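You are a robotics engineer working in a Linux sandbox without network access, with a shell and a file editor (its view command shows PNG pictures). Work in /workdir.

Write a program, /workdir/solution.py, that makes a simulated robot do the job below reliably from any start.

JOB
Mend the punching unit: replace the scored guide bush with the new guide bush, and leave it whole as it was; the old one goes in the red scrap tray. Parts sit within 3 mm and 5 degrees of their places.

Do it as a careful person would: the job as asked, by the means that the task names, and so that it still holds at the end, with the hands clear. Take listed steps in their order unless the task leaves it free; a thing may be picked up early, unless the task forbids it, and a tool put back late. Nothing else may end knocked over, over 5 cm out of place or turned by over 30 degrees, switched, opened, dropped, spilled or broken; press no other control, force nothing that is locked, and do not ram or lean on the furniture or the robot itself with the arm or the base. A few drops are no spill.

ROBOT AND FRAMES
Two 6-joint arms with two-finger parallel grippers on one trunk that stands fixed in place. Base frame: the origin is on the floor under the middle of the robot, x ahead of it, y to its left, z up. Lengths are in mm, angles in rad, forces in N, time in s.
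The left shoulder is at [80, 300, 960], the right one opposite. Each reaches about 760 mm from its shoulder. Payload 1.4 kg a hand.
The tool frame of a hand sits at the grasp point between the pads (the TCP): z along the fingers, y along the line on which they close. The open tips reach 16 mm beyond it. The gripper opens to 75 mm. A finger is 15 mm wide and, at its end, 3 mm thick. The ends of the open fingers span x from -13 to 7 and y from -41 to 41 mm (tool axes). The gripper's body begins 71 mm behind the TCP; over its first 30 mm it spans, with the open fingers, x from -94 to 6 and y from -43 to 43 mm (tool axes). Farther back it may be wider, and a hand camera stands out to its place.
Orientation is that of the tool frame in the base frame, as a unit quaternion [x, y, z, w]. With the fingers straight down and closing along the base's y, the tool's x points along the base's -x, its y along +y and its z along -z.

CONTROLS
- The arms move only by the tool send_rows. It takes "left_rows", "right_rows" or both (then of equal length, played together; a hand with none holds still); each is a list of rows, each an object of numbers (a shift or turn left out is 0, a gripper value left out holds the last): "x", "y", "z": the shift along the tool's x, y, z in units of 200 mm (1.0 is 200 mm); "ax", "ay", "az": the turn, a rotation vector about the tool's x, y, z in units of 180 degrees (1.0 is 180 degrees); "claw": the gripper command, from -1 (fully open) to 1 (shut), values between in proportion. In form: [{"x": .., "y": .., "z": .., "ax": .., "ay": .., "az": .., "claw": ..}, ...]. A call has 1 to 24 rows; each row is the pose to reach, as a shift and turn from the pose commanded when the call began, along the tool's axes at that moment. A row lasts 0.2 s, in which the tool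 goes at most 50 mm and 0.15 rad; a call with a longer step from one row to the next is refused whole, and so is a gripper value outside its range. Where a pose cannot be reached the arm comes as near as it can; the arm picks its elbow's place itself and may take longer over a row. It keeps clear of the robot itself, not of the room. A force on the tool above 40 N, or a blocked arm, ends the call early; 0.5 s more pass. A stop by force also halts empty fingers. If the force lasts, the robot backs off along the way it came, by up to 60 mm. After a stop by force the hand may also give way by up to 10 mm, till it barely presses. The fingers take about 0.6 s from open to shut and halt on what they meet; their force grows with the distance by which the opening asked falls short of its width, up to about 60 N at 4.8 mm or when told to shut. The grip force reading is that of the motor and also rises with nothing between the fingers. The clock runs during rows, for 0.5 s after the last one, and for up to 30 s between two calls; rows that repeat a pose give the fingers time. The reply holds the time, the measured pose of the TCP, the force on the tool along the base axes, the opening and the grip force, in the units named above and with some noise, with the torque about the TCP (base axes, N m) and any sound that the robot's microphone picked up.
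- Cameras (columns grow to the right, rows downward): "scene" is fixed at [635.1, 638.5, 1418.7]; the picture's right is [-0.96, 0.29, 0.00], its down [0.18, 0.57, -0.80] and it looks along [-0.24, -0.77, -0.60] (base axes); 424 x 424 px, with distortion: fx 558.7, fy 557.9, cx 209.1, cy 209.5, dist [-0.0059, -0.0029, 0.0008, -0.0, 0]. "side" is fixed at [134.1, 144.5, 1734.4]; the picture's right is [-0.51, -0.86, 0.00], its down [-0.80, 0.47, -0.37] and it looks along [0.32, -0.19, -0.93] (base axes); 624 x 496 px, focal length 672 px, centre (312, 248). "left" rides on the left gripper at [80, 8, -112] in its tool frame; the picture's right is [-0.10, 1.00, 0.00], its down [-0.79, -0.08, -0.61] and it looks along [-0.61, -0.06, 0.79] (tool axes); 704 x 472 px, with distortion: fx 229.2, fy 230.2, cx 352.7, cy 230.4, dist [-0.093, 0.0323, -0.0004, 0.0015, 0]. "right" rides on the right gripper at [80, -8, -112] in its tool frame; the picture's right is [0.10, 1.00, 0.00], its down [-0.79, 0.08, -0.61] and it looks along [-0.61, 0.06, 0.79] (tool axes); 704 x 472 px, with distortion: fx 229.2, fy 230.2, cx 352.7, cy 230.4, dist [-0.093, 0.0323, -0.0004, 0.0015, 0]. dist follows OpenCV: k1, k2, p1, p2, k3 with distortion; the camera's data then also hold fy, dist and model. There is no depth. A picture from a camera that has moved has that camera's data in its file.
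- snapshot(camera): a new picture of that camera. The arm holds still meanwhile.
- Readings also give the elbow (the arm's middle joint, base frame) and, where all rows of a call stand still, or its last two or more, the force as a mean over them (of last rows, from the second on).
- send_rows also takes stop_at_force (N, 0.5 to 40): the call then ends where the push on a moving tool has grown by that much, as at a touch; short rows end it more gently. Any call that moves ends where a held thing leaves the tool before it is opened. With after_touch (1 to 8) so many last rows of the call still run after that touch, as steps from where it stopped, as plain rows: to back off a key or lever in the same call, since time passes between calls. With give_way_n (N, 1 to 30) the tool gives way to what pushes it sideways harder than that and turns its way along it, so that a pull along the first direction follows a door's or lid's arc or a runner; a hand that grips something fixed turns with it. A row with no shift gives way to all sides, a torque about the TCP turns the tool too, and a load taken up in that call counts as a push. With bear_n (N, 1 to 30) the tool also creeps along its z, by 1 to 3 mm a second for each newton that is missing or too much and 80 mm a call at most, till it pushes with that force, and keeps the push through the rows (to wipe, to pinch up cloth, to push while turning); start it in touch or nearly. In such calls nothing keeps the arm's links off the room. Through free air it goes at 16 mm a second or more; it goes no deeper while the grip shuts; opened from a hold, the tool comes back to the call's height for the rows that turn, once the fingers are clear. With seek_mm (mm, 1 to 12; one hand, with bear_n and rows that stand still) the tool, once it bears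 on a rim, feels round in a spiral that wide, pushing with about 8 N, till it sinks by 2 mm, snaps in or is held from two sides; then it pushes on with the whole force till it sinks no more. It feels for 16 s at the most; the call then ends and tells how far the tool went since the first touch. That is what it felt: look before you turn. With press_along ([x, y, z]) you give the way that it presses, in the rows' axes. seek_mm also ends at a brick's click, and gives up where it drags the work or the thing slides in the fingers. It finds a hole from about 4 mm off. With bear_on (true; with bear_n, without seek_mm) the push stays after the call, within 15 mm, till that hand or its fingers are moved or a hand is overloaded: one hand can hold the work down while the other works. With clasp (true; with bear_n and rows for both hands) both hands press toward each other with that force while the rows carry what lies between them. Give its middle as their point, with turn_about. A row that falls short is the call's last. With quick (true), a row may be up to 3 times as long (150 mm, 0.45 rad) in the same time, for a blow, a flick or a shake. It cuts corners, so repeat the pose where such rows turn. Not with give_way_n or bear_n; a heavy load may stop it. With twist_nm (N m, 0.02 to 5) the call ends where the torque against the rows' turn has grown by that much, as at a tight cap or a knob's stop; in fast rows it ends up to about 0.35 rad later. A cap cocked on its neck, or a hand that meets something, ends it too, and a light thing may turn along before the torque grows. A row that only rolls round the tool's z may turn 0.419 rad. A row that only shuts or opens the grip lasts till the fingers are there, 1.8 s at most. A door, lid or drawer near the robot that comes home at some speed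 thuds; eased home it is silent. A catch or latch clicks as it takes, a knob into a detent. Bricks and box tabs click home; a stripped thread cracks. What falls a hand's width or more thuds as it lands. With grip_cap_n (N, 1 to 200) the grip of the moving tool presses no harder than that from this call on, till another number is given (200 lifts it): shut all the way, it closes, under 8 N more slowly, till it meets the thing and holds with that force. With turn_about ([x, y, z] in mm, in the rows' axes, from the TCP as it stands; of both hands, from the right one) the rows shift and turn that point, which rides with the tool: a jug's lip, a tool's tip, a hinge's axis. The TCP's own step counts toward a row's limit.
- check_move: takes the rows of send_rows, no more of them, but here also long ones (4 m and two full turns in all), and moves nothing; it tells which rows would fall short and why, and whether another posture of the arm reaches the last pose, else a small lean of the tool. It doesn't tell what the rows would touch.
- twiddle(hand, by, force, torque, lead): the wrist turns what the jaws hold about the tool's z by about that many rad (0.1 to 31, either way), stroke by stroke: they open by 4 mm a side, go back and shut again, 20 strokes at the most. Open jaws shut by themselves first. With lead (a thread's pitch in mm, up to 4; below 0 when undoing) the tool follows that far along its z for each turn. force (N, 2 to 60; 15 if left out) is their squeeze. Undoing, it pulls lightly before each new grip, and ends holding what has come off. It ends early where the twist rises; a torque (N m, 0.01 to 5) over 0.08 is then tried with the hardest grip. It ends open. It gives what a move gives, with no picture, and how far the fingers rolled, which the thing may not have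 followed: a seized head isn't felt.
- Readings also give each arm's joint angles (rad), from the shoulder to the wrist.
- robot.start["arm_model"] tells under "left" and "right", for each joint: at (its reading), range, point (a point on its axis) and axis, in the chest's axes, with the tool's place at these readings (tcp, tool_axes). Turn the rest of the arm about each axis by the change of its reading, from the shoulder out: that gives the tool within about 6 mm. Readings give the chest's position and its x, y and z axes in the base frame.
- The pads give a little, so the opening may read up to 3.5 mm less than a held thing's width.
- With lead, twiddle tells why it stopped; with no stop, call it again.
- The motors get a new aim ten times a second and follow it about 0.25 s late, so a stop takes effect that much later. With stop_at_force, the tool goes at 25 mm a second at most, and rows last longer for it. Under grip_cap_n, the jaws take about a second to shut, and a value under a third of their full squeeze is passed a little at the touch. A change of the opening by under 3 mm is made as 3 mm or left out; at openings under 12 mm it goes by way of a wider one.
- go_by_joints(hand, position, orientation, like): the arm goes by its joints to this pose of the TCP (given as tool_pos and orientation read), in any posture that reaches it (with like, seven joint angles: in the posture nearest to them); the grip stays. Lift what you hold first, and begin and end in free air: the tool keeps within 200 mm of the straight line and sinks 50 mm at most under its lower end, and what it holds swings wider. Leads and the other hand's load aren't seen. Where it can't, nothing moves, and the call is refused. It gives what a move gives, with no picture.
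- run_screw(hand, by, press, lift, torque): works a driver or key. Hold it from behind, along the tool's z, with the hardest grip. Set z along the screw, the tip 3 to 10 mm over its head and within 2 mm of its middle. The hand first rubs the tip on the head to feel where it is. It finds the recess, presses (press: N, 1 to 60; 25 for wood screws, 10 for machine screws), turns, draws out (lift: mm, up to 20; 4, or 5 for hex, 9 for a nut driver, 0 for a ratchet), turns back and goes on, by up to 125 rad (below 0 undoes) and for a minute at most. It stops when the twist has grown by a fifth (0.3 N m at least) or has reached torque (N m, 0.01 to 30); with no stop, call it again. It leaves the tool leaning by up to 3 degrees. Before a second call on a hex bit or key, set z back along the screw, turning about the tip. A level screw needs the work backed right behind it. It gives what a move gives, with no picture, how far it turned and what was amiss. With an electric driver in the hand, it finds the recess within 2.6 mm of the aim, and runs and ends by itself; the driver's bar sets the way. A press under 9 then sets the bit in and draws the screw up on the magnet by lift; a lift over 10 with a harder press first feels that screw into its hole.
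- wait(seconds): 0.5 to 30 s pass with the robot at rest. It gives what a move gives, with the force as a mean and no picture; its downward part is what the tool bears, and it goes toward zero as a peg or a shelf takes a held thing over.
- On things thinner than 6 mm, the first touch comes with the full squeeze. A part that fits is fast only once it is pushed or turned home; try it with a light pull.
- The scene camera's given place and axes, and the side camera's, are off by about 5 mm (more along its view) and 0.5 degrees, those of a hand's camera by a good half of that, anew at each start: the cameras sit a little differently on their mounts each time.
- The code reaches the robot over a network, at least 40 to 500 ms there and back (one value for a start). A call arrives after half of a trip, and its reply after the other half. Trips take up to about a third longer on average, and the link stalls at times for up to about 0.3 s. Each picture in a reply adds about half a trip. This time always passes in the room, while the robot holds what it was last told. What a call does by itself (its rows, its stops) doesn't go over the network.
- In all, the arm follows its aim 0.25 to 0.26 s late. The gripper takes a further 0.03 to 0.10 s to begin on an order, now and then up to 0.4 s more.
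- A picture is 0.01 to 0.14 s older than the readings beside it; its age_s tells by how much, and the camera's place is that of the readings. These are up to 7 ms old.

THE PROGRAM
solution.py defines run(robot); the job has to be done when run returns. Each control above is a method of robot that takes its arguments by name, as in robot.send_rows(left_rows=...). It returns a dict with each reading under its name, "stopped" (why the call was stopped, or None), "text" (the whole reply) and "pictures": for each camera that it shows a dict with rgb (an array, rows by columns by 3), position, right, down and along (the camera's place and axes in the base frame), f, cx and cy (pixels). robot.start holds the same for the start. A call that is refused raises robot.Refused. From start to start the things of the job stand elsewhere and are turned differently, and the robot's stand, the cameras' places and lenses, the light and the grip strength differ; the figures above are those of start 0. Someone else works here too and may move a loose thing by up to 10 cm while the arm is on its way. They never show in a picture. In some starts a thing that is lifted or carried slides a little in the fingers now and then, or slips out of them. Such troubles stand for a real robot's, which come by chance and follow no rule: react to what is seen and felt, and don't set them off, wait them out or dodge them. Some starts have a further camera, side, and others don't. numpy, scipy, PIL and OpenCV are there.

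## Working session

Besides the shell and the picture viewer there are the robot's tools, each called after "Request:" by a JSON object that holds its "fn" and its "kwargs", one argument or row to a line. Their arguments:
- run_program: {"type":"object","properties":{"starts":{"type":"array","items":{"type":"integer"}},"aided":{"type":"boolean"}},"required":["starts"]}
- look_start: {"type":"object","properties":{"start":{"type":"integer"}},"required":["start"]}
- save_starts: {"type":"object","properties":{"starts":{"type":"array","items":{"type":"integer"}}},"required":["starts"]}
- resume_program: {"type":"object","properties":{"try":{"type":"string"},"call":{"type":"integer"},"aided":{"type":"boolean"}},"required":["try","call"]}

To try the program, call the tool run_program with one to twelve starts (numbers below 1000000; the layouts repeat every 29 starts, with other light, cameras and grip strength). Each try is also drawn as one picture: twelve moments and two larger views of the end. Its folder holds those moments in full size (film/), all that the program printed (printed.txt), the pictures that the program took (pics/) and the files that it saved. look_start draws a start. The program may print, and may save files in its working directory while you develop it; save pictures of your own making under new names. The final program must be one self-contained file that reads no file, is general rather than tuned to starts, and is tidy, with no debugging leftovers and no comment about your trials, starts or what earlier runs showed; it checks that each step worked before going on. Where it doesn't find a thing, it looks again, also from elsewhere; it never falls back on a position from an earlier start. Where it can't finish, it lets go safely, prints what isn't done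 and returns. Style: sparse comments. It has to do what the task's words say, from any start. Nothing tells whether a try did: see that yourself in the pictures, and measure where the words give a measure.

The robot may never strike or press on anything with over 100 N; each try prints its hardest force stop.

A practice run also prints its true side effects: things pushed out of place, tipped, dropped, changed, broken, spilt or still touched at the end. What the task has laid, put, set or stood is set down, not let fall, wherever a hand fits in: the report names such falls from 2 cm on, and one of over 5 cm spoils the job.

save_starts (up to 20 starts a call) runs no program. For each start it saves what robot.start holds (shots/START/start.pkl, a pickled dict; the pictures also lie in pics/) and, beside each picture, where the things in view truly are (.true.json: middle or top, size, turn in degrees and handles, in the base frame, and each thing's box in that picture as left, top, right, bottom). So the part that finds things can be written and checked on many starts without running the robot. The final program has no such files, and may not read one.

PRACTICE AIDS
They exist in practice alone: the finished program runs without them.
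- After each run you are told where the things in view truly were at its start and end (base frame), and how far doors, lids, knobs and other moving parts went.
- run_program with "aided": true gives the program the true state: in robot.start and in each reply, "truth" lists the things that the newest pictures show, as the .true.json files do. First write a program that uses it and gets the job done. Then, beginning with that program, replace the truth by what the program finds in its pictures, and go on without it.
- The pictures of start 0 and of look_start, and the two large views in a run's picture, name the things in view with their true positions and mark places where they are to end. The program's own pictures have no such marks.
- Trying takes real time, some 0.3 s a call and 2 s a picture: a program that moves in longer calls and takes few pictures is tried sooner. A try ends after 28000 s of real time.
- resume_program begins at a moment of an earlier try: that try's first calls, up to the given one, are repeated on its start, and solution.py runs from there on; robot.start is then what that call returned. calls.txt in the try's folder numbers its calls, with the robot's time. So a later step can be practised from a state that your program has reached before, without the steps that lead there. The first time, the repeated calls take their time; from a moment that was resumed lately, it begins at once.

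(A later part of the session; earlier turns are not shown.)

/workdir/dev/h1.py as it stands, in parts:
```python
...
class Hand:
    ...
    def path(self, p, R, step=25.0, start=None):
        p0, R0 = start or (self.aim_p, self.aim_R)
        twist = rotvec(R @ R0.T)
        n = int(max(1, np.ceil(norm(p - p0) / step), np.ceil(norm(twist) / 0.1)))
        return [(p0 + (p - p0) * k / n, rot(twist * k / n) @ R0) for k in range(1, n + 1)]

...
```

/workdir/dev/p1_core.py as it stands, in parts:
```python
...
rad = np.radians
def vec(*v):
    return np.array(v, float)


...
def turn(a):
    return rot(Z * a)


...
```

```bash
cd /workdir; cat dev/h1.py dev/e4.py dev/e5.py dev/tape.py
```

```text
import pickle
LOG=[]
BUSH = Round([(0, 38, 12, ANY), (38, 48, 18, ANY), (48, 55, 7.5, ANY)], [(55, 5.5)])
SPRING = Round([(0, 34, 15.8, RED)], [(34, 8.5)])
PUNCH = Round([(0, 80, 5, ANY), (80, 90, 17, ANY), (90, 102.5, 11, DARK), (102.5, 104, 9.5, DARK)])

class Hand:
    def __init__(self, robot, side):
        self.robot, self.side = robot, side
        self.arm = Arm(robot.start["arm_model"][side], vec(*robot.start["chest position"]))
        self.shoulder = self.arm.points[0]
        self.take(robot.start)
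        self.aim_p, self.aim_R = self.p.copy(), self.R.copy()
        pic = Picture(robot.start["pictures"][side])
        self.cam_R, self.cam_t = self.R.T @ pic.R, self.R.T @ (pic.t - self.p)
        self.mount = Fit(I3, np.zeros(3), np.zeros(6), spread(3.5, 0.3), 0, 0)
        self.origin, self.error = np.zeros(3), np.zeros(7)
        self.doubt = np.diag(np.r_[[15.0] * 3, rad([4, 4, 4, 4])] ** 2)
        self.last_look = self.p.copy()
        self.held=None; self.things=[]
        self.calibrate(pic)

    def calibrate(self,pic):
        pic.R,pic.t=self.cam_R,self.cam_t
        E=finger_outline(74.85)
        start=None
        if self.mount.count==0:
            g=cv2.GaussianBlur(np.log(pic.img.mean(2)+10),(0,0),1)
            _,_,n=normals(pic,E,I3,np.zeros(3))
            S=np.mgrid[-10:11:2,-10:11,-9:10:3].reshape(3,-1).T
            uv=pic.project(E[:,:3]+S[:,None])
            start=np.r_[S[(sample(g,uv-2*n)-sample(g,uv+2*n)).mean(1).argmax()],0,0,0.]
        f=fit_pose(pic,lambda eye:E,self.mount.R,self.mount.p,self.mount.cov,None,None,(4,2,2) if start is not None else (2,2),start)
        if f.share>0.7: self.mount=f
        LOG.append(('mount',f.p,rotvec(f.R),f.share))

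    def take(self, reply):
        self.reply = reply
        self.p = vec(*reply[self.side + "_tool_pos"])
        self.R = Rotation.from_quat(reply[self.side + "_orientation"]).as_matrix()
        self.q = vec(*reply[self.side + "_joint angles"])[self.arm.keep]
        self.force = vec(*reply[self.side + "_ft_force"])
        self.gap = reply[self.side + "_finger_gap"]

    def swing(self, p):
        return turn(np.arctan2(p[1] - self.shoulder[1], p[0] - self.shoulder[0]))

    def to_world(self, p, R, error=None):
        e = self.error if error is None else error
        A, W = self.swing(p), turn(-e[6])
        return W @ (p + A @ e[:3] - self.origin), W @ rot(A @ e[3:6]) @ R

    def to_read(self, p, R):
        W = turn(self.error[6])
        true = W @ p + self.origin
        A = self.swing(true - self.swing(true) @ self.error[:3])
        return true - A @ self.error[:3], rot(-A @ self.error[3:6]) @ W @ R

    def pose(self):
        return self.to_world(self.p, self.R)

    def heading(self, p):
        d = p - self.to_world(self.shoulder, I3, self.error * [0, 0, 0, 0, 0, 0, 1])[0]
        return np.arctan2(d[1], d[0])

    def send(self, poses, claw=None, **options):
        for i in range(0, len(poses), 24):
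            rows = []
            for p, R in poses[i:i + 24]:
                shift, twist = self.aim_R.T @ (p - self.aim_p) / 200, rotvec(self.aim_R.T @ R) / np.pi
                rows.append(dict(zip(("x", "y", "z", "ax", "ay", "az"), map(float, np.r_[shift, twist]))))
                if claw is not None:
                    rows[-1]["claw"] = float(claw)
            self.take(self.robot.send_rows(**{self.side + "_rows": rows}, **options))
            self.aim_p, self.aim_R = p, R
            LOG.append(('send',self.side,self.reply,p,R,self.pose()))
            if self.reply['stopped'] or 'out of reach' in self.reply['text']:
                print('STOP',self.reply['stopped'],[l for l in self.reply['text'].split('\n') if 'out of reach' in l])
                self.aim_p, self.aim_R = self.p.copy(), self.R.copy()
                return False
        return True

    def path(self, p, R, step=25.0, start=None):
        p0, R0 = start or (self.aim_p, self.aim_R)
        twist = rotvec(R @ R0.T)
        n = int(max(1, np.ceil(norm(p - p0) / step), np.ceil(norm(twist) / 0.1)))
        return [(p0 + (p - p0) * k / n, rot(twist * k / n) @ R0) for k in range(1, n + 1)]

    def move(self, p, R, step=25.0, **options):
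        return self.send(self.path(*self.to_read(p, R), step), **options)

    def shift(self, d, step=5.0, **options):
        return self.send(self.path(self.aim_p+turn(self.error[6])@d,self.aim_R,step),**options)

    def jaws(self,gap,**options):
        return self.send([(self.aim_p,self.aim_R)]*2,claw=1-gap/37.5,**options)

    def shake(self,p,R,size=0.022,n=16):
        q,_=self.arm.inverse(p,R,self.q); a,A,_=self.arm.forward(q)
        out=[]
        for i in range(n+1):
            b,B,_=self.arm.forward(q+(-1)**i*size*(1-i/n)*vec(1,1,-1,-1,1,1))
            out.append((p+b-a,B@A.T@R))
        return out

    def align(self,goal,tol=0.6,tag='align'):
        """goal() gives the wanted TCP pose."""
        p,R=self.to_read(*goal())
        for k in range(5):
            self.send(self.path(p,R)+self.shake(p,R))
            pic=self.look(tag=tag)
            P,Q=goal(); d=P-pic.tcp; r=rotvec(Q@pic.axes.T)
            tipd=d if self.held is None else d+(Q-pic.axes)@self.held[2]
            LOG.append(('align',tag,tipd,np.degrees(r)))
            if norm(tipd[:2])<tol and abs(d[2])<3 and norm(r[:2])<rad(0.8): break
            W=turn(self.error[6]); g=1 if k==0 else 0.7
            p=self.aim_p+W@d*g*vec(1,1,0.6); R=rot(W@r*g)@self.aim_R

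    def look(self, tag=''):
        raw = self.robot.snapshot(camera=self.side)
        pic = Picture(raw["pictures"][self.side])
        R = pic.R @ self.cam_R.T
        p = pic.t - R @ self.cam_t
        if self.gap>74 and sum(l[0]=='mount' for l in LOG)<7: self.calibrate(pic)
        mR,mt=self.mount.R.T@self.cam_R,self.mount.R.T@(self.cam_t-self.mount.p)
        hf=None
        if self.held:
            shape,hR,hp=self.held
            pic.R,pic.t=mR,mt
            hf=fit_pose(pic,shape.outline,hR,hp,spread((1,.4,1),(.5,1.5,.5)),vec(0,0,11),None,(5,3,2,2))
            if hf.share>0.5: self.held=(shape,hf.R,hf.p)
        moved = norm(p - self.last_look)
        self.last_look = p
        self.doubt += np.diag(np.r_[[1.2 + 0.02 * moved] * 3, rad([0.15 + 0.004 * moved] * 3), 0] ** 2)

        def place(error):
            tcp, axes = self.to_world(p, R, error)
            pic.R, pic.t = axes @ mR, tcp + axes @ mt
            pic.tcp, pic.axes = tcp, axes
            return tcp, axes

        steps = np.diag([1e-2] * 3 + [1e-4] * 4)
        near = [place(self.error + h) for h in steps]
        tcp, axes = place(self.error)
        H = -np.column_stack([np.r_[a - tcp, rotvec(A @ axes.T)] / h.sum() for (a, A), h in zip(near, steps)])
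        cov = H @ self.doubt @ H.T
        def hid(P):
            out=np.zeros(len(P),bool)
            for s,q in self.things: out|=s.hides(pic.t-q,P-q,1.5)
            T=(P-pic.tcp)@pic.axes
            for s in(-1,1):
                for lo,hi in(((-8,0,-14),(8,8,16)),((-60,0,-60),(8,20,-14))):
                    a,b=vec(lo[0],s*(self.gap/2+lo[1]-1),lo[2]),vec(hi[0],s*(self.gap/2+hi[1]),hi[2])
                    out|=behind_box(mt,T,np.minimum(a,b),np.maximum(a,b))
            if self.held:
                s,hR,hp=self.held; out|=s.hides((mt-hp)@hR,(T-hp)@hR,1.5)
            return out
        fit = fit_pose(pic, frame_outline, I3, np.zeros(3), cov, tcp, hid, (7, 4, 2, 2))
        if fit.share < 0.75:
            for R1, p1 in seek_frame(pic, hid):
                start = np.r_[p1 - tcp + R1 @ tcp, rotvec(R1)]
                other = fit_pose(pic, frame_outline, I3, np.zeros(3), cov, tcp, hid, (8, 5, 3, 2, 2), start)
                fit = other if other.count > fit.count else fit
        if fit.share > 0.6:
            K = self.doubt @ H.T @ np.linalg.inv(cov)
            want = tcp - fit.R.T @ fit.x[:3], fit.R.T @ axes
            for _ in range(3):
                a, A = place(self.error)
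                self.error = self.error - K @ np.r_[want[0] - a, rotvec(want[1] @ A.T)]
            self.doubt = self.doubt - K @ (cov - fit.cov) @ K.T
        place(self.error)
        LOG.append(('look',tag,raw,self.reply,dict(R=pic.R,t=pic.t,tcp=pic.tcp,axes=pic.axes,share=fit.share,count=fit.count,x=fit.x,error=self.error.copy(),p=p,Rr=R,aim=self.aim_p.copy(),gap=self.gap,mR=mR,mt=mt,
            held=None if not self.held else (self.held[1],self.held[2],hf.share))))
        pic.fit=fit
        return pic
def run(robot):
    try: go(robot)
    finally: pickle.dump(LOG,open('log.pkl','wb'))
def go(robot):
    L=Hand(robot,'left'); H=Hand(robot,'right')
    L.send(L.path(vec(290,400,1040),lean(0.3,0.1)))
    O=H.origin=vec(483,-122,740)
    H.things=[(PUNCH,vec(0,0,46)),(SPRING,vec(0,0,92)),(BUSH,vec(0,0,44))]
    def at(p,pitch=20,yaw=0): 
        p=vec(*p); return p,lean(H.heading(p)+rad(yaw),rad(pitch))
    H.move(*at((-30,20,220))); H.look(tag='first')
    H.move(*at((-40,-50,210),10)); H.look(tag='second')
    truth={t['name']:t for t in LOG[-1][2]['truth']}
    def pick(shape,base,level,pitch,tag):
        R=lean(H.heading(base),rad(pitch)); p=base+Z*(level+5.5*np.sin(rad(pitch)))-R@vec(1.5,0,16)
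        top=max(base[2]+shape.high+25,175)
        H.move(vec(p[0],p[1],max(top,H.pose()[0][2])),R,claw=-1); H.move(p+Z*30,R); H.look(tag=tag+'_above')
        H.align(lambda:(p+Z*8,R),1.0,tag+'_align')
        for k in range(4):
            dz=p[2]-H.pose()[0][2]
            if dz>-1: break
            H.shift(Z*(dz-(3 if k==0 else 0)),3)
        pic=H.look(tag=tag+'_down')
        H.jaws(0); 
        H.things=[t for t in H.things if not(t[0] is shape and norm(t[1]-base)<5)]
        pic=H.look(tag=tag+'_shut')
        hp=pic.axes.T@(base-pic.tcp); H.held=(shape,pic.axes.T,hp); H.look(tag=tag+'_shut2')
        return pitch
    def lift(dz,tag):
        for d in [8,8,12]+[20]*int(np.ceil((dz-28)/20)):
            H.shift(Z*d,5); H.look(tag=tag+'_lift')
    def put(goal,depth,pitch,tag,over=10):
        shape=H.held[0]
        def want(h):
            _,hR,hp=H.held
            R=lean(H.heading(goal),rad(pitch)); a=R@hR[:,2]; R=rot(np.cross(a,Z))@R
            return goal+Z*h-R@hp,R
        p,R=want(10); z=H.pose()[0][2]
        H.move(vec(p[0],p[1],max(z,p[2])),R,15); H.look(tag=tag+'_over')
        H.align(lambda:want(8),0.6,tag+'_align')
        for d in [5,5,5]+([] if depth<5 else [5]+[10]*int(np.ceil((depth-5)/10))):
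            H.shift(-Z*d,2.5); H.look(tag=tag+'_down')
        H.shift(-Z*5,2.5); H.look(tag=tag+'_end')
        H.jaws(60); H.held=None; H.things.append((shape,goal-Z*depth)); H.look(tag=tag+'_open')
        H.shift(Z*30,8); H.look(tag=tag+'_left')
        p,R=H.pose(); H.move(vec(p[0],p[1],190),R,claw=-1); H.look(tag=tag+'_up')
    hole=vec(*truth['tool block']['centre'])-O+vec(33.7,0,15)
    pick(PUNCH,vec(0,0,46),81,20,'punch'); lift(105,'punch')
    put(hole,80,20,'block')
    pick(SPRING,vec(0,0,92),12,20,'spring'); lift(28,'spring')
    put(vec(0,105,82),0,20,'park')
    H.move(*at((20,0,150),15)); H.look(tag='spigot')
    pick(BUSH,vec(0,0,44),39.5,28,'old'); lift(100,'old')
    put(vec(-20,200,4),0,28,'tray')
    H.move(*at((-20,30,200))); H.look(); H.move(*at((20,0,150),15)); H.look(tag='seat'); H.move(*at((0,0,115),15)); H.look(tag='seat');  H.move(*at((0,0,180),15))
    new=vec(*truth['guide bush']['centre'])-O; new[2]=0
    pick(BUSH,new,35,20,'new'); lift(110,'new')
    put(vec(0,0,82),38,20,'seat')
    pick(SPRING,vec(0,105,82),12,20,'spring2'); lift(28,'spring2')
    put(vec(0,0,99),7,20,'spigot')
    pick(PUNCH,hole-Z*80,81,20,'punch2'); lift(200,'punch2')
    put(vec(0,0,126),80,20,'bore')
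def run(robot):
    try: go(robot)
    finally: pickle.dump(LOG,open('log.pkl','wb'))
def restore(robot):
    S=pickle.load(open('/workdir/dev/state136.pkl','rb'))
    class R: start=S['start']
    H=Hand(R,'right'); H.robot=robot; H.take(S['reply']); H.aim_p,H.aim_R=S['aim']; H.origin=vec(483,-122,740)
    H.error=S['look']['error']; H.doubt*=0.01; H.last_look=H.p; H.mount.p,H.mount.R=S['mount'][1],rot(S['mount'][2])
    H.held=(BUSH,)+S['look']['held'][:2]; LOG.extend([('mount',)]*8); H.things=[(SPRING,vec(2,105,82))]
    return H
def go(robot):
    H=restore(robot)
    q,_=H.arm.inverse(H.p,H.R,H.q); p0,R0=H.p.copy(),H.R.copy(); a,A,J=H.arm.forward(q)
    def off(dq):
        b,B,_=H.arm.forward(q+dq); return p0+b-a,B@A.T@R0
    def test(dq):
        P=off(vec(*dq)/1000); H.send(H.path(*P,4)+[P]*3)
        r=H.reply; J=H.arm.forward(H.q)[2].copy(); J[:3]/=1000
        print(dq,'moved',np.round((H.q-q)*1000),'F',r['right_ft_force'],r['right_moment'],'tau',np.round(J.T@np.r_[r['right_ft_force'],r['right_moment']],1))
    z=(0,0,0,0,0,0)
    for dq in [z,(0,-40,0,0,0,0),z,(0,0,-40,0,0,0),z,(0,0,0,-50,0,0),z,(0,0,0,50,0,0),z,(0,-40,-30,-20,0,0),(0,-60,-50,-30,0,0)]: test(dq)
    H.look(tag='pull')
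    c=H.to_read(vec(0,0,87),I3)[0]
    P,Q=off(vec(0,-45,-37,0,0,0)/1000)
    for k in range(3):
        for a_ in (10,-10):
            T=turn(rad(a_)); g=(P+(T@(p0-c)-(p0-c)),T@Q)
            H.send(H.path(*g,3)+[g]); pic=H.look(tag='twist'); r=H.reply
            print(a_,np.round(H.p-p0,1),np.round(np.degrees(rotvec(H.R@R0.T)),1),r['right_ft_force'],r['right_moment'],[(t['centre'],t['yaw'],t['tilt']) for t in LOG[-1][2]['truth'] if t['name'][:6] in('scored','punchi')])


class Tape:
    """dev: records every call; can replay the first n calls of an earlier tape."""
    def __init__(self,robot,path=None,n=0):
        self.robot,self.calls,self.n=robot,[],n
        self.start,self.old=(robot.start,[]) if path is None else pickle.load(open(path,'rb'))
        self.Refused=robot.Refused
    def __getattr__(self,name):
        def call(**kw):
            i=len(self.calls)
            if i<self.n:
                assert self.old[i][0]==name,(i,self.old[i][0],name)
                r=self.old[i][1]
            else: r=getattr(self.robot,name)(**kw)
            self.calls.append((name,r)); return r
        return call
    def save(self): pickle.dump((self.start,self.calls),open('tape.pkl','wb'))
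```

```bash
cd /workdir; cat dev/an15.py dev/an17.py dev/show.py dev/sheet.py dev/sheet2.py dev/base.py; ls shots/0 shots/0/pics; cat shots/0/pics/*scene*.true.json | head -c 3000
```

```text
import sys,pickle,json,time
exec(open('/workdir/dev/p1_core.py').read()+open('/workdir/dev/p2_shapes.py').read())
np.set_printoptions(precision=2,suppress=True,linewidth=190)
STACK=Round([(82,92,18,ANY),(92,126,15.8,RED),(126,136,17,ANY),(136,150,11,DARK)])
def unit_outline(eye):
    E=frame_outline(eye); S=STACK.outline(eye)
    return np.vstack([E[~STACK.hides(eye,E[:,:3])],S[np.abs(S[:,5])>.5]])
def find_unit(pic):
    soft=cv2.GaussianBlur(pic.img,(0,0),2)
    green=(soft[...,1]-np.maximum(soft[...,0],soft[...,2]))/(soft.sum(2)+20)
    spots=grid(vec(500,0,740),(350,700),8)
    uv=pic.project(spots+Z*60)
    spots=spots[pic.inside(uv)&(sample(cv2.dilate(green,np.ones((9,9))),uv)>0.02)]
    out=[]
    for k,(sc,R,p) in zip(range(6),sweep(pic,unit_outline,spots,rad(np.arange(0,360,10)),2.5)):
        f=fit_pose(pic,frame_outline,R,p,spread(15,4),p+R@vec(0,55,50),lambda P:STACK.hides((pic.t-p)@R,(P-p)@R,2),(8,6,4,3,2))
        out.append((f.count*f.share,sc,f))
    return sorted(out,key=lambda o:-o[0]),len(spots)
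for s in map(int,sys.argv[1:]):
    st=pickle.load(open(f'/workdir/shots/{s}/start.pkl','rb'))
    T={t['name']:t for c in ('scene','side','left','right') for t in (json.load(open(f'/workdir/shots/{s}/pics/000_{c}.true.json'))['things'] if c in st['pictures'] else [])}
    fr=T['punching unit frame']; yaw=rad(fr['yaw']+90); O=vec(*fr['centre'])-turn(yaw)@vec(0,55.5,41); txt=''
    for side in ('left','right'):
        t=time.time(); out,n=find_unit(Picture(st['pictures'][side]))
        txt+=f' | {side[0]} {n} {time.time()-t:.0f}s'
        for c,sc,f in out[:2]: txt+=f'  [{sc:.2f} {f.share:.2f} {f.count} d{norm(f.p-O):.0f} a{np.degrees(norm(rotvec(f.R@turn(-yaw)))):.0f}]'
    print(s,txt,flush=True)
import sys,pickle; sys.path.insert(0,'/workdir/dev')
from p1_core import *
np.set_printoptions(precision=2,suppress=True,linewidth=190)
st=pickle.load(open(f'/workdir/shots/0/start.pkl','rb'))
A=Arm(st['arm_model']['right'],vec(*st['chest position']))
L=pickle.load(open(f'/workdir/runs/007_start0/log.pkl','rb'))
for l in L:
    if l[0]=='send' and 'out of reach' in l[2]['text']:
        r=l[2]; q0=vec(*r['right_joint angles'])[A.keep]; q,e=A.inverse(l[3],l[4],q0)
        print(l[3],'ik',q,round(e,1),'now',q0,r['right_tool_pos'],r['right_elbow'])
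print(A.limits.T)
for z in (790,830,870,900,940,980,1030):
    row=[]
    for r in (200,250,300,400,450,500,530,560,590,620):
        ok=[p for p in range(-30,75,5) if (lambda qe:qe[1]<1 and (np.minimum(qe[0]-A.limits[:,0],A.limits[:,1]-qe[0])>.05).all())(A.inverse(vec(60+r,-300,z),lean(0,rad(p)),vec(0,.5,1.5,.5,1.57,0)))]
        row.append(f'r{r}:{ok[0]}..{ok[-1]}' if ok else f'r{r}:-')
    print(z,*row)
import sys,pickle,numpy as np
np.set_printoptions(precision=1,suppress=True,linewidth=200,formatter={'float':lambda x:f'{x:6.1f}'})
L=pickle.load(open(sys.argv[1]+'/log.pkl','rb')); a,b=int(sys.argv[2]),int(sys.argv[3])
k=-1
for l in L:
    if l[0]=='look':
        k+=1
        if not a<=k<b: continue
        d=l[4]; r=l[3]; s='right' if 'right' in l[2]['pictures'] else 'left'
        t=f"{k:3d} {l[1]:13s} {d['share']:.2f} tcp{d['tcp']} lag{d['p']-d['aim']} F{np.array(r[s+'_ft_force'])} g{d['gap']:.1f}"
        if d['held']:
            hR,hp,sh=d['held']; t+=f" tip{d['tcp']+d['axes']@hp} tilt{np.degrees((d['axes']@hR[:,2])[:2])} {sh:.2f}"
        print(t.replace('[ ','[').replace('  ',' '))
import sys,pickle,numpy as np,cv2
exec(open('/workdir/dev/p1_core.py').read())
L=pickle.load(open(sys.argv[1]+'/log.pkl','rb')); looks=[l for l in L if l[0]=='look']
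idx=[int(a) for a in sys.argv[2].split(',')]; k=float(sys.argv[3]) if len(sys.argv)>3 else 1.5
C=[float(a) for a in sys.argv[4].split(',')] if len(sys.argv)>4 else None
ims=[]; S=460
for i in idx:
    l=looks[i]; pic=Picture(list(l[2]['pictures'].values())[0]); pic.R,pic.t=l[4]['R'],l[4]['t']
    c=pic.project(vec(*C)) if C else vec(352,150)
    M=np.array([[-k,0,S/2+k*c[0]],[0,-k,S/2+k*c[1]]])
    a=cv2.warpAffine(pic.img,M,(S,S),flags=cv2.INTER_CUBIC); a=(255*(a.clip(0,255)/max(1,np.percentile(a,99.5))).clip(0,1)**0.7).astype(np.uint8).copy()
    cv2.putText(a,f'{i} {l[1]}',(4,16),0,.55,(0,255,255),1); ims.append(a)
while len(ims)%3: ims.append(ims[0]*0)
cv2.imwrite('/tmp/v.png',np.vstack([np.hstack(ims[i:i+3]) for i in range(0,len(ims),3)])[...,::-1])
import sys,pickle,numpy as np,cv2
exec(open('/workdir/dev/p1_core.py').read())
L=pickle.load(open(sys.argv[1]+'/log.pkl','rb')); looks=[l for l in L if l[0]=='look']
ims=[]; S=460
for a in sys.argv[2:]:
    i,w,*C=[float(x) for x in a.split(',')]; i=int(i)
    l=looks[i]; pic=Picture(list(l[2]['pictures'].values())[0]); pic.R,pic.t=l[4]['R'],l[4]['t']
    C=vec(*C); c=pic.project(C); k=S/w*((C-pic.t)@pic.R[:,2])/230
    M=np.array([[-k,0,S/2+k*c[0]],[0,-k,S/2+k*c[1]]])
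    a=cv2.warpAffine(pic.img,M,(S,S),flags=cv2.INTER_CUBIC); a=(255*(a.clip(0,255)/max(1,np.percentile(a,99.5))).clip(0,1)**0.7).astype(np.uint8).copy()
    cv2.putText(a,f'{i} {l[1]}',(4,16),0,.55,(0,255,255),1); ims.append(a)
while len(ims)%3: ims.append(ims[0]*0)
cv2.imwrite('/tmp/v.png',np.vstack([np.hstack(ims[i:i+3]) for i in range(0,len(ims),3)])[...,::-1])
import numpy as np, cv2, pickle, time
from scipy.spatial.transform import Rotation as Rot

def down(yaw=0.0, pitch=0.0, roll=0.0):
    """fingers down; yaw about base z (deg); pitch>0 swings the fingers forward"""
    R0=np.diag([-1.,1,-1])
    return Rot.from_euler('z',yaw,degrees=True).as_matrix()@Rot.from_euler('y',-pitch,degrees=True).as_matrix()@Rot.from_euler('x',roll,degrees=True).as_matrix()@R0

class Arm:
    def __init__(s,robot,side):
        s.robot,s.side=robot,side
        s.take(robot.start); s.cp,s.cR=s.p.copy(),s.R.copy()
    def take(s,r):
        s.last=r
        s.p=np.array(r[s.side+'_tool_pos']); s.R=Rot.from_quat(r[s.side+'_orientation']).as_matrix()
        s.f=np.array(r[s.side+'_ft_force']); s.gap=r[s.side+'_finger_gap']
    def rows(s,poses,claw=None):
        out=[]
        for p,R in poses:
            d=s.cR.T@(p-s.cp)/200; a=Rot.from_matrix(s.cR.T@R).as_rotvec()/np.pi
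            row=dict(x=float(d[0]),y=float(d[1]),z=float(d[2]),ax=float(a[0]),ay=float(a[1]),az=float(a[2]))
            if claw is not None: row['claw']=float(claw)
            out.append(row)
        return out
    def send(s,poses,claw=None,**kw):
        r=s.robot.send_rows(**{s.side+'_rows':s.rows(poses,claw)},**kw)
        s.take(r); s.cp,s.cR=poses[-1][0].copy(),poses[-1][1].copy()
        return r
    def move(s,p,R=None,step=30,claw=None,hold=0,**kw):
        p=np.array(p,float); R=s.cR if R is None else R
        rv=Rot.from_matrix(s.cR.T@R).as_rotvec()
        n=int(max(1,np.ceil(np.linalg.norm(p-s.cp)/step),np.ceil(np.linalg.norm(rv)/0.12)))
        poses=[(s.cp+(p-s.cp)*k/n,s.cR@Rot.from_rotvec(rv*k/n).as_matrix()) for k in range(1,n+1)]
        poses+=[poses[-1]]*hold
        for i in range(0,len(poses),24):
            r=s.send(poses[i:i+24],claw,**kw)
            if r['stopped']: print('STOP',r['stopped']); break
        return r
    def report(s,tag=''):
        e=Rot.from_matrix(s.R@s.cR.T).as_rotvec(degrees=True)
        print(tag,s.side,'cmd',s.cp.round(1),'err',(s.p-s.cp).round(1),'rot',e.round(2),'f',s.f,'gap',s.gap,'q',s.last[s.side+'_joint angles'],'t',s.last['clock'])
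shots/0:
pics
start.pkl

shots/0/pics:
000_left.json
000_left.png
000_left.true.json
000_right.json
000_right.png
000_right.true.json
000_scene.json
000_scene.png
000_scene.true.json
000_side.json
000_side.png
000_side.true.json
{"time_s": 0.0, "things": [{"name": "guide bush", "centre": [415.0, -159.0, 767.0], "size": [36.0, 36.0, 55.0], "yaw": -17.0, "tilt": 0, "foot_top_z": [740.0, 795.0], "box": [188, 205, 207, 235]}, {"name": "stripper spring", "centre": [483.0, -122.0, 849.0], "size": [32.0, 30.0, 34.0], "yaw": -90.0, "tilt": 0, "foot_top_z": [832.0, 866.0], "box": [155, 196, 175, 215]}, {"name": "spring collar", "centre": [483.0, -122.0, 871.0], "size": [34.0, 34.0, 10.0], "yaw": -90.0, "tilt": 0, "foot_top_z": [866.0, 876.0], "box": [154, 185, 175, 200]}, {"name": "headed punch", "centre": [483.0, -122.0, 838.0], "size": [22.0, 22.0, 104.0], "yaw": -90.0, "tilt": 0, "foot_top_z": [786.0, 890.0], "box": [157, 179, 171, 193]}, {"name": "scored guide bush", "centre": [483.0, -122.0, 811.0], "size": [36.0, 36.0, 55.0], "yaw": -90.0, "tilt": 0, "foot_top_z": [784.0, 839.0], "box": [155, 208, 176, 221]}, {"name": "red scrap tray", "top": [473.0, 100.0, 744.0], "size": [88.0, 118.0], "yaw": -90.0}, {"name": "blue plug gauge", "centre": [425.0, 297.0, 773.0], "size": [19.0, 19.0, 54.0], "yaw": -90.0, "tilt": 0, "foot_top_z": [746.0, 800.0], "box": [285, 414, 298, 426]}, {"name": "green plug gauge", "centre": [449.0, 253.0, 773.0], "size": [19.0, 19.0, 54.0], "yaw": -90.0, "tilt": 0, "foot_top_z": [746.0, 800.0], "box": [252, 390, 267, 418]}, {"name": "white plug gauge", "centre": [473.0, 297.0, 773.0], "size": [19.0, 19.0, 54.0], "yaw": -90.0, "tilt": 0, "foot_top_z": [746.0, 800.0]}, {"name": "tool block", "centre": [463.0, -215.0, 755.0], "size": [52.0, 124.0, 30.0], "yaw":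 -90.0, "tilt": 0, "foot_top_z": [740.0, 770.0], "box": [132, 194, 199, 232]}, {"name": "red plug gauge", "centre": [497.0, 253.0, 773.0], "size": [19.0, 19.0, 54.0], "yaw": -90.0, "tilt": 0, "foot_top_z": [746.0, 800.0], "box": [216, 400, 231, 426]}, {"name": "gauge block", "centre": [473.0, 275.0, 751.0], "size": [80.0, 136.0, 22.0], "yaw": -90.0, "tilt": 0, "foot_top_z": [740.0, 762.0], "box": [189, 393, 300, 426]}, {"name": "yellow plug gauge", "centre": [521.0, 297.0, 773.0], "size": [19.0, 19.0, 54.0], "yaw": -90.0, "tilt": 0, "foot_top_z": [746.0, 800.0]}, {"name": "punching unit frame", "centre": [483.0, -66.0, 781.0], "size": [163.0, 52.0, 82.0], "yaw": -90.0, "tilt": 0, "foot_top_z": [740.0, 822.0], "box": [148, 204, 202, 305]}, {"name": "stamped bracket", "centre": [417.0, 470.0, 751.0], "size": [200.0, 54.0, 22.0], "yaw": -90.0, "tilt": 0, "foot_top_z": [740.0, 762.0]}, {"name": "scrap tray", "centre": [473.0, 100.0, 754.0], "size": [100.0, 130.0, 28.0], "yaw": -90.0, "tilt": 0, "foot_top_z": [740.0, 768.0], "box": [159, 296, 258, 373]}]}
```

View /workdir/start0/pics/000_scene.png

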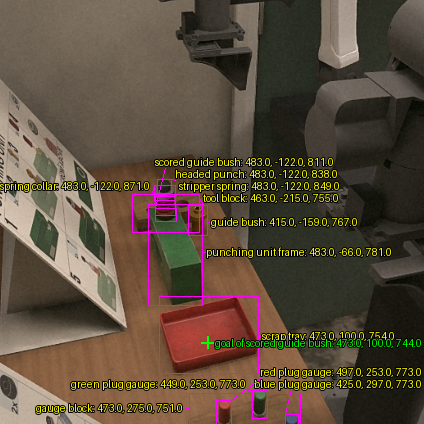

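View /workdir/start0/pics/000_right.png

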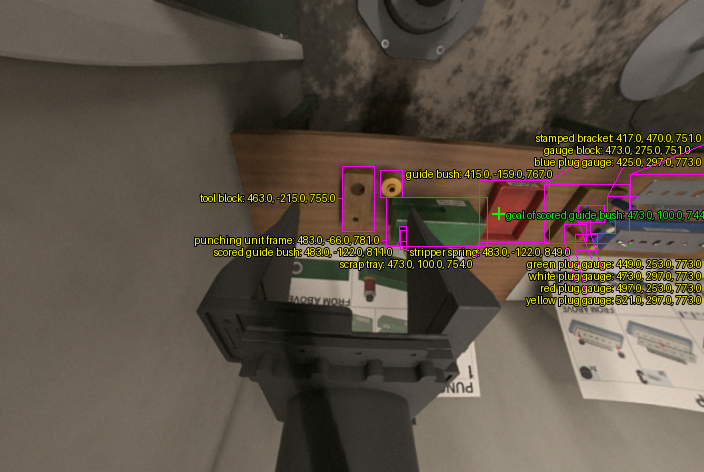

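```bash
cd /workdir; cat > dev/lay.py <<'E'
import sys,pickle,json,os
exec(open('/workdir/dev/p1_core.py').read())
np.set_printoptions(precision=0,suppress=True,linewidth=190)
def truth(s):
    T={}
    for c in ('scene','side','left','right'):
        f=f'/workdir/shots/{s}/pics/000_{c}.true.json'
        if os.path.exists(f):
            for t in json.load(open(f))['things']: T[t['name']]=t
    return T
if __name__=='__main__':
  for s in range(40):
    T=truth(s); st=pickle.load(open(f'/workdir/shots/{s}/start.pkl','rb'))
    fr=T['punching unit frame']; yaw=rad(fr['yaw']+90); O=vec(*fr['centre'])-turn(yaw)@vec(0,55.5,41)
    def W(n):
        if n not in T: return '-'
        t=T[n]; return f"{(turn(-yaw)@(vec(*t['centre'])-O))[:2]}y{t['yaw']-fr['yaw']:.0f}"
    print(s,O,fr['yaw'],'blk',W('tool block'),'new',W('guide bush'),'tray',W('scrap tray'),'L',vec(*st['left_tool_pos']),'R',vec(*st['right_tool_pos']),'side' in st['pictures'])
E
python3 dev/lay.py
```

```text
0 [ 483. -122.  740.] -90.0 blk [-20. -94.]y0 new [-68. -38.]y73 tray [-10. 222.]y0 L [ 306.  301. 1021.] R [ 322. -228. 1021.] True
1 [ 483. -122.  740.] -90.0 blk [-20. -94.]y0 new [   6. -172.]y-67 tray [-10. 222.]y0 L [ 265.   77. 1021.] R [ 287. -174. 1021.] True
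2 [ 483. -172.  740.] -90.0 blk [-20. -94.]y0 new [ -54. -184.]y81 tray - L [ 307.  297. 1022.] R [ 317. -234. 1021.] True
3 [ 483. -122.  740.] -90.0 blk [-20. -94.]y0 new [ 66. -88.]y170 tray [-10. 222.]y0 L [ 264.   80. 1022.] R [ 289. -169. 1022.] True
4 [ 483. -122.  740.] -90.0 blk [   8. -124.]y13 new [ -66. -130.]y61 tray [-10. 222.]y0 L [ 307.  302. 1019.] R [ 283. -176. 1021.] True
5 [ 483. -122.  740.] -90.0 blk [-20. -94.]y0 new [-62. -12.]y91 tray [-10. 222.]y0 L [ 263.   81. 1021.] R [ 323. -227. 1021.] True
6 [ 483. -122.  740.] -90.0 blk [-20. -94.]y0 new [  19. -178.]y-3 tray [-10. 222.]y0 L [ 264.   77. 1022.] R [ 276. -187. 1021.] True
7 [ 483. -122.  740.] -90.0 blk [-20. -94.]y0 new [-80.  -8.]y202 tray [-10. 222.]y0 L [ 267.   51. 1022.] R [ 285. -180. 1021.] True
8 [ 483. -122.  740.] -90.0 blk [-20. -94.]y0 new [-69. -32.]y-71 tray [-10. 222.]y0 L [ 306.  302. 1021.] R [ 274. -190. 1021.] True
9 [ 362. -463.  740.] -135.0 blk [-20. -93.]y0 new [-75.  23.]y16 tray - L [ 309.  297. 1021.] R [ 157. -540. 1021.] True
10 [ 483. -122.  740.] -90.0 blk [-20. -94.]y0 new [  53. -178.]y120 tray [-10. 222.]y0 L [ 266.   73. 1022.] R [ 300. -257. 1021.] True
11 [ 483. -122.  740.] -90.0 blk [-20. -94.]y0 new [-76.  -4.]y237 tray [-10. 222.]y0 L [ 269.   61. 1022.] R [ 282. -177. 1020.] True
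12 [ 483. -122.  740.] -90.0 blk [-20. -94.]y0 new [ -41. -170.]y-18 tray [-10. 222.]y0 L [ 307.  297. 1021.] R [ 304. -251. 1021.] True
13 [ 483. -122.  740.] -90.0 blk [-20. -94.]y0 new [ -23. -176.]y221 tray [-10. 222.]y0 L [ 265.   72. 1022.] R [ 316. -238. 1021.] True
14 [ 483. -122.  740.] -90.0 blk [-20. -94.]y0 new [ -14. -192.]y79 tray [-10. 222.]y0 L [ 269.   63. 1022.] R [ 281. -186. 1020.] True
15 [ 483. -122.  740.] -90.0 blk [-20. -94.]y0 new [ -63. -190.]y108 tray [-10. 222.]y0 L [ 268.   63. 1022.] R [ 311. -244. 1022.] True
16 [ 483. -172.  740.] -90.0 blk [ -12. -122.]y-4 new [ -88. -142.]y181 tray [-10. 222.]y0 L [ 306.  301. 1020.] R [ 300. -256. 1021.] True
17 [ 483. -122.  740.] -90.0 blk [-20. -94.]y0 new [ 83. -74.]y-88 tray [-10. 222.]y0 L [ 269.   60. 1022.] R [ 285. -175. 1022.] True
18 [534. 220. 740.] -45.0 blk - new [ 70. -63.]y37 tray [-10. 222.]y0 L [ 322.  318. 1022.] R [ 390. -225.  886.] True
19 [ 483. -122.  740.] -90.0 blk [-20. -94.]y0 new [  34. -182.]y191 tray [-10. 222.]y0 L [ 307.  301. 1022.] R [ 302. -253. 1021.] True
20 [ 483. -122.  740.] -90.0 blk [-20. -94.]y0 new [ -61. -176.]y268 tray [-10. 222.]y0 L [ 270.   55. 1021.] R [ 303. -253. 1021.] True
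21 [ 483. -122.  740.] -90.0 blk [-20. -94.]y0 new [ -24. -180.]y-27 tray [-10. 222.]y0 L [ 267.   65. 1022.] R [ 320. -229. 1021.] True
22 [ 483. -172.  740.] -90.0 blk [-20. -94.]y0 new [ -89. -186.]y244 tray [-10. 222.]y0 L [ 302.  300. 1020.] R [ 294. -264. 1021.] True
23 [ 483. -122.  740.] -90.0 blk [-20. -94.]y0 new [-79. -36.]y264 tray [-10. 222.]y0 L [ 261.   78. 1022.] R [ 291. -162. 1022.] True
24 [ 483. -122.  740.] -90.0 blk [-20. -94.]y0 new [ -44. -204.]y104 tray [-10. 222.]y0 L [ 307.  300. 1022.] R [ 315. -238. 1021.] True
25 [ 483. -122.  740.] -90.0 blk [  10. -128.]y-6 new [ -66. -128.]y249 tray [-10. 222.]y0 L [ 306.  301. 1020.] R [ 319. -233. 1021.] True
26 [ 483. -122.  740.] -90.0 blk [-20. -94.]y0 new [-68.  -8.]y131 tray [-10. 222.]y0 L [ 307.  296. 1022.] R [ 276. -189. 1021.] True
27 [463. 220. 740.] -45.0 blk [-20. -93.]y0 new [ 70. -20.]y-18 tray [-10. 222.]y0 L [ 253.  304. 1020.] R [ 302. -246.  883.] True
28 [ 483. -122.  740.] -90.0 blk [-20. -94.]y0 new [-120.  -16.]y177 tray [-10. 222.]y0 L [ 309.  300. 1024.] R [ 301. -155. 1025.] True
29 [ 483. -122.  740.] -90.0 blk [-20. -94.]y0 new [-68. -38.]y73 tray [-10. 222.]y0 L [ 306.  301. 1020.] R [ 280. -185. 1021.] True
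30 [ 483. -122.  740.] -90.0 blk [-20. -94.]y0 new [   6. -172.]y-67 tray [-10. 222.]y0 L [ 306.  299. 1020.] R [ 283. -182. 1020.] True
31 [ 483. -172.  740.] -90.0 blk [-20. -94.]y0 new [ -54. -184.]y81 tray [-10. 222.]y0 L [ 307.  302. 1021.] R [ 272. -284. 1020.] True
32 [ 483. -122.  740.] -90.0 blk [-20. -94.]y0 new [ 66. -88.]y170 tray [-10. 222.]y0 L [ 268.   57. 1022.] R [ 281. -184. 1022.] True
33 [ 483. -122.  740.] -90.0 blk [   8. -124.]y13 new [ -66. -130.]y61 tray [-10. 222.]y0 L [ 307.  301. 1020.] R [ 314. -238. 1021.] True
34 [ 483. -122.  740.] -90.0 blk [-20. -94.]y0 new [-62. -12.]y91 tray [-10. 222.]y0 L [ 307.  301. 1020.] R [ 281. -185. 1021.] True
35 [ 483. -122.  740.] -90.0 blk [-20. -94.]y0 new [  19. -178.]y-3 tray [-10. 222.]y0 L [ 306.  300. 1021.] R [ 285. -169. 1021.] True
36 [ 483. -122.  740.] -90.0 blk [-20. -94.]y0 new [-80.  -8.]y202 tray [-10. 222.]y0 L [ 306.  302. 1021.] R [ 287. -171. 1022.] True
37 [ 483. -122.  740.] -90.0 blk [-20. -94.]y0 new [-69. -32.]y-71 tray [-10. 222.]y0 L [ 266.   73. 1022.] R [ 322. -228. 1021.] True
38 [ 362. -463.  740.] -135.0 blk [-20. -93.]y0 new [-75.  23.]y16 tray - L [ 308.  297. 1021.] R [ 157. -539. 1021.] True
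39 [ 483. -122.  740.] -90.0 blk [-20. -94.]y0 new [  53. -178.]y120 tray [-10. 222.]y0 L [ 307.  300. 1020.] R [ 281. -184. 1021.] True
```

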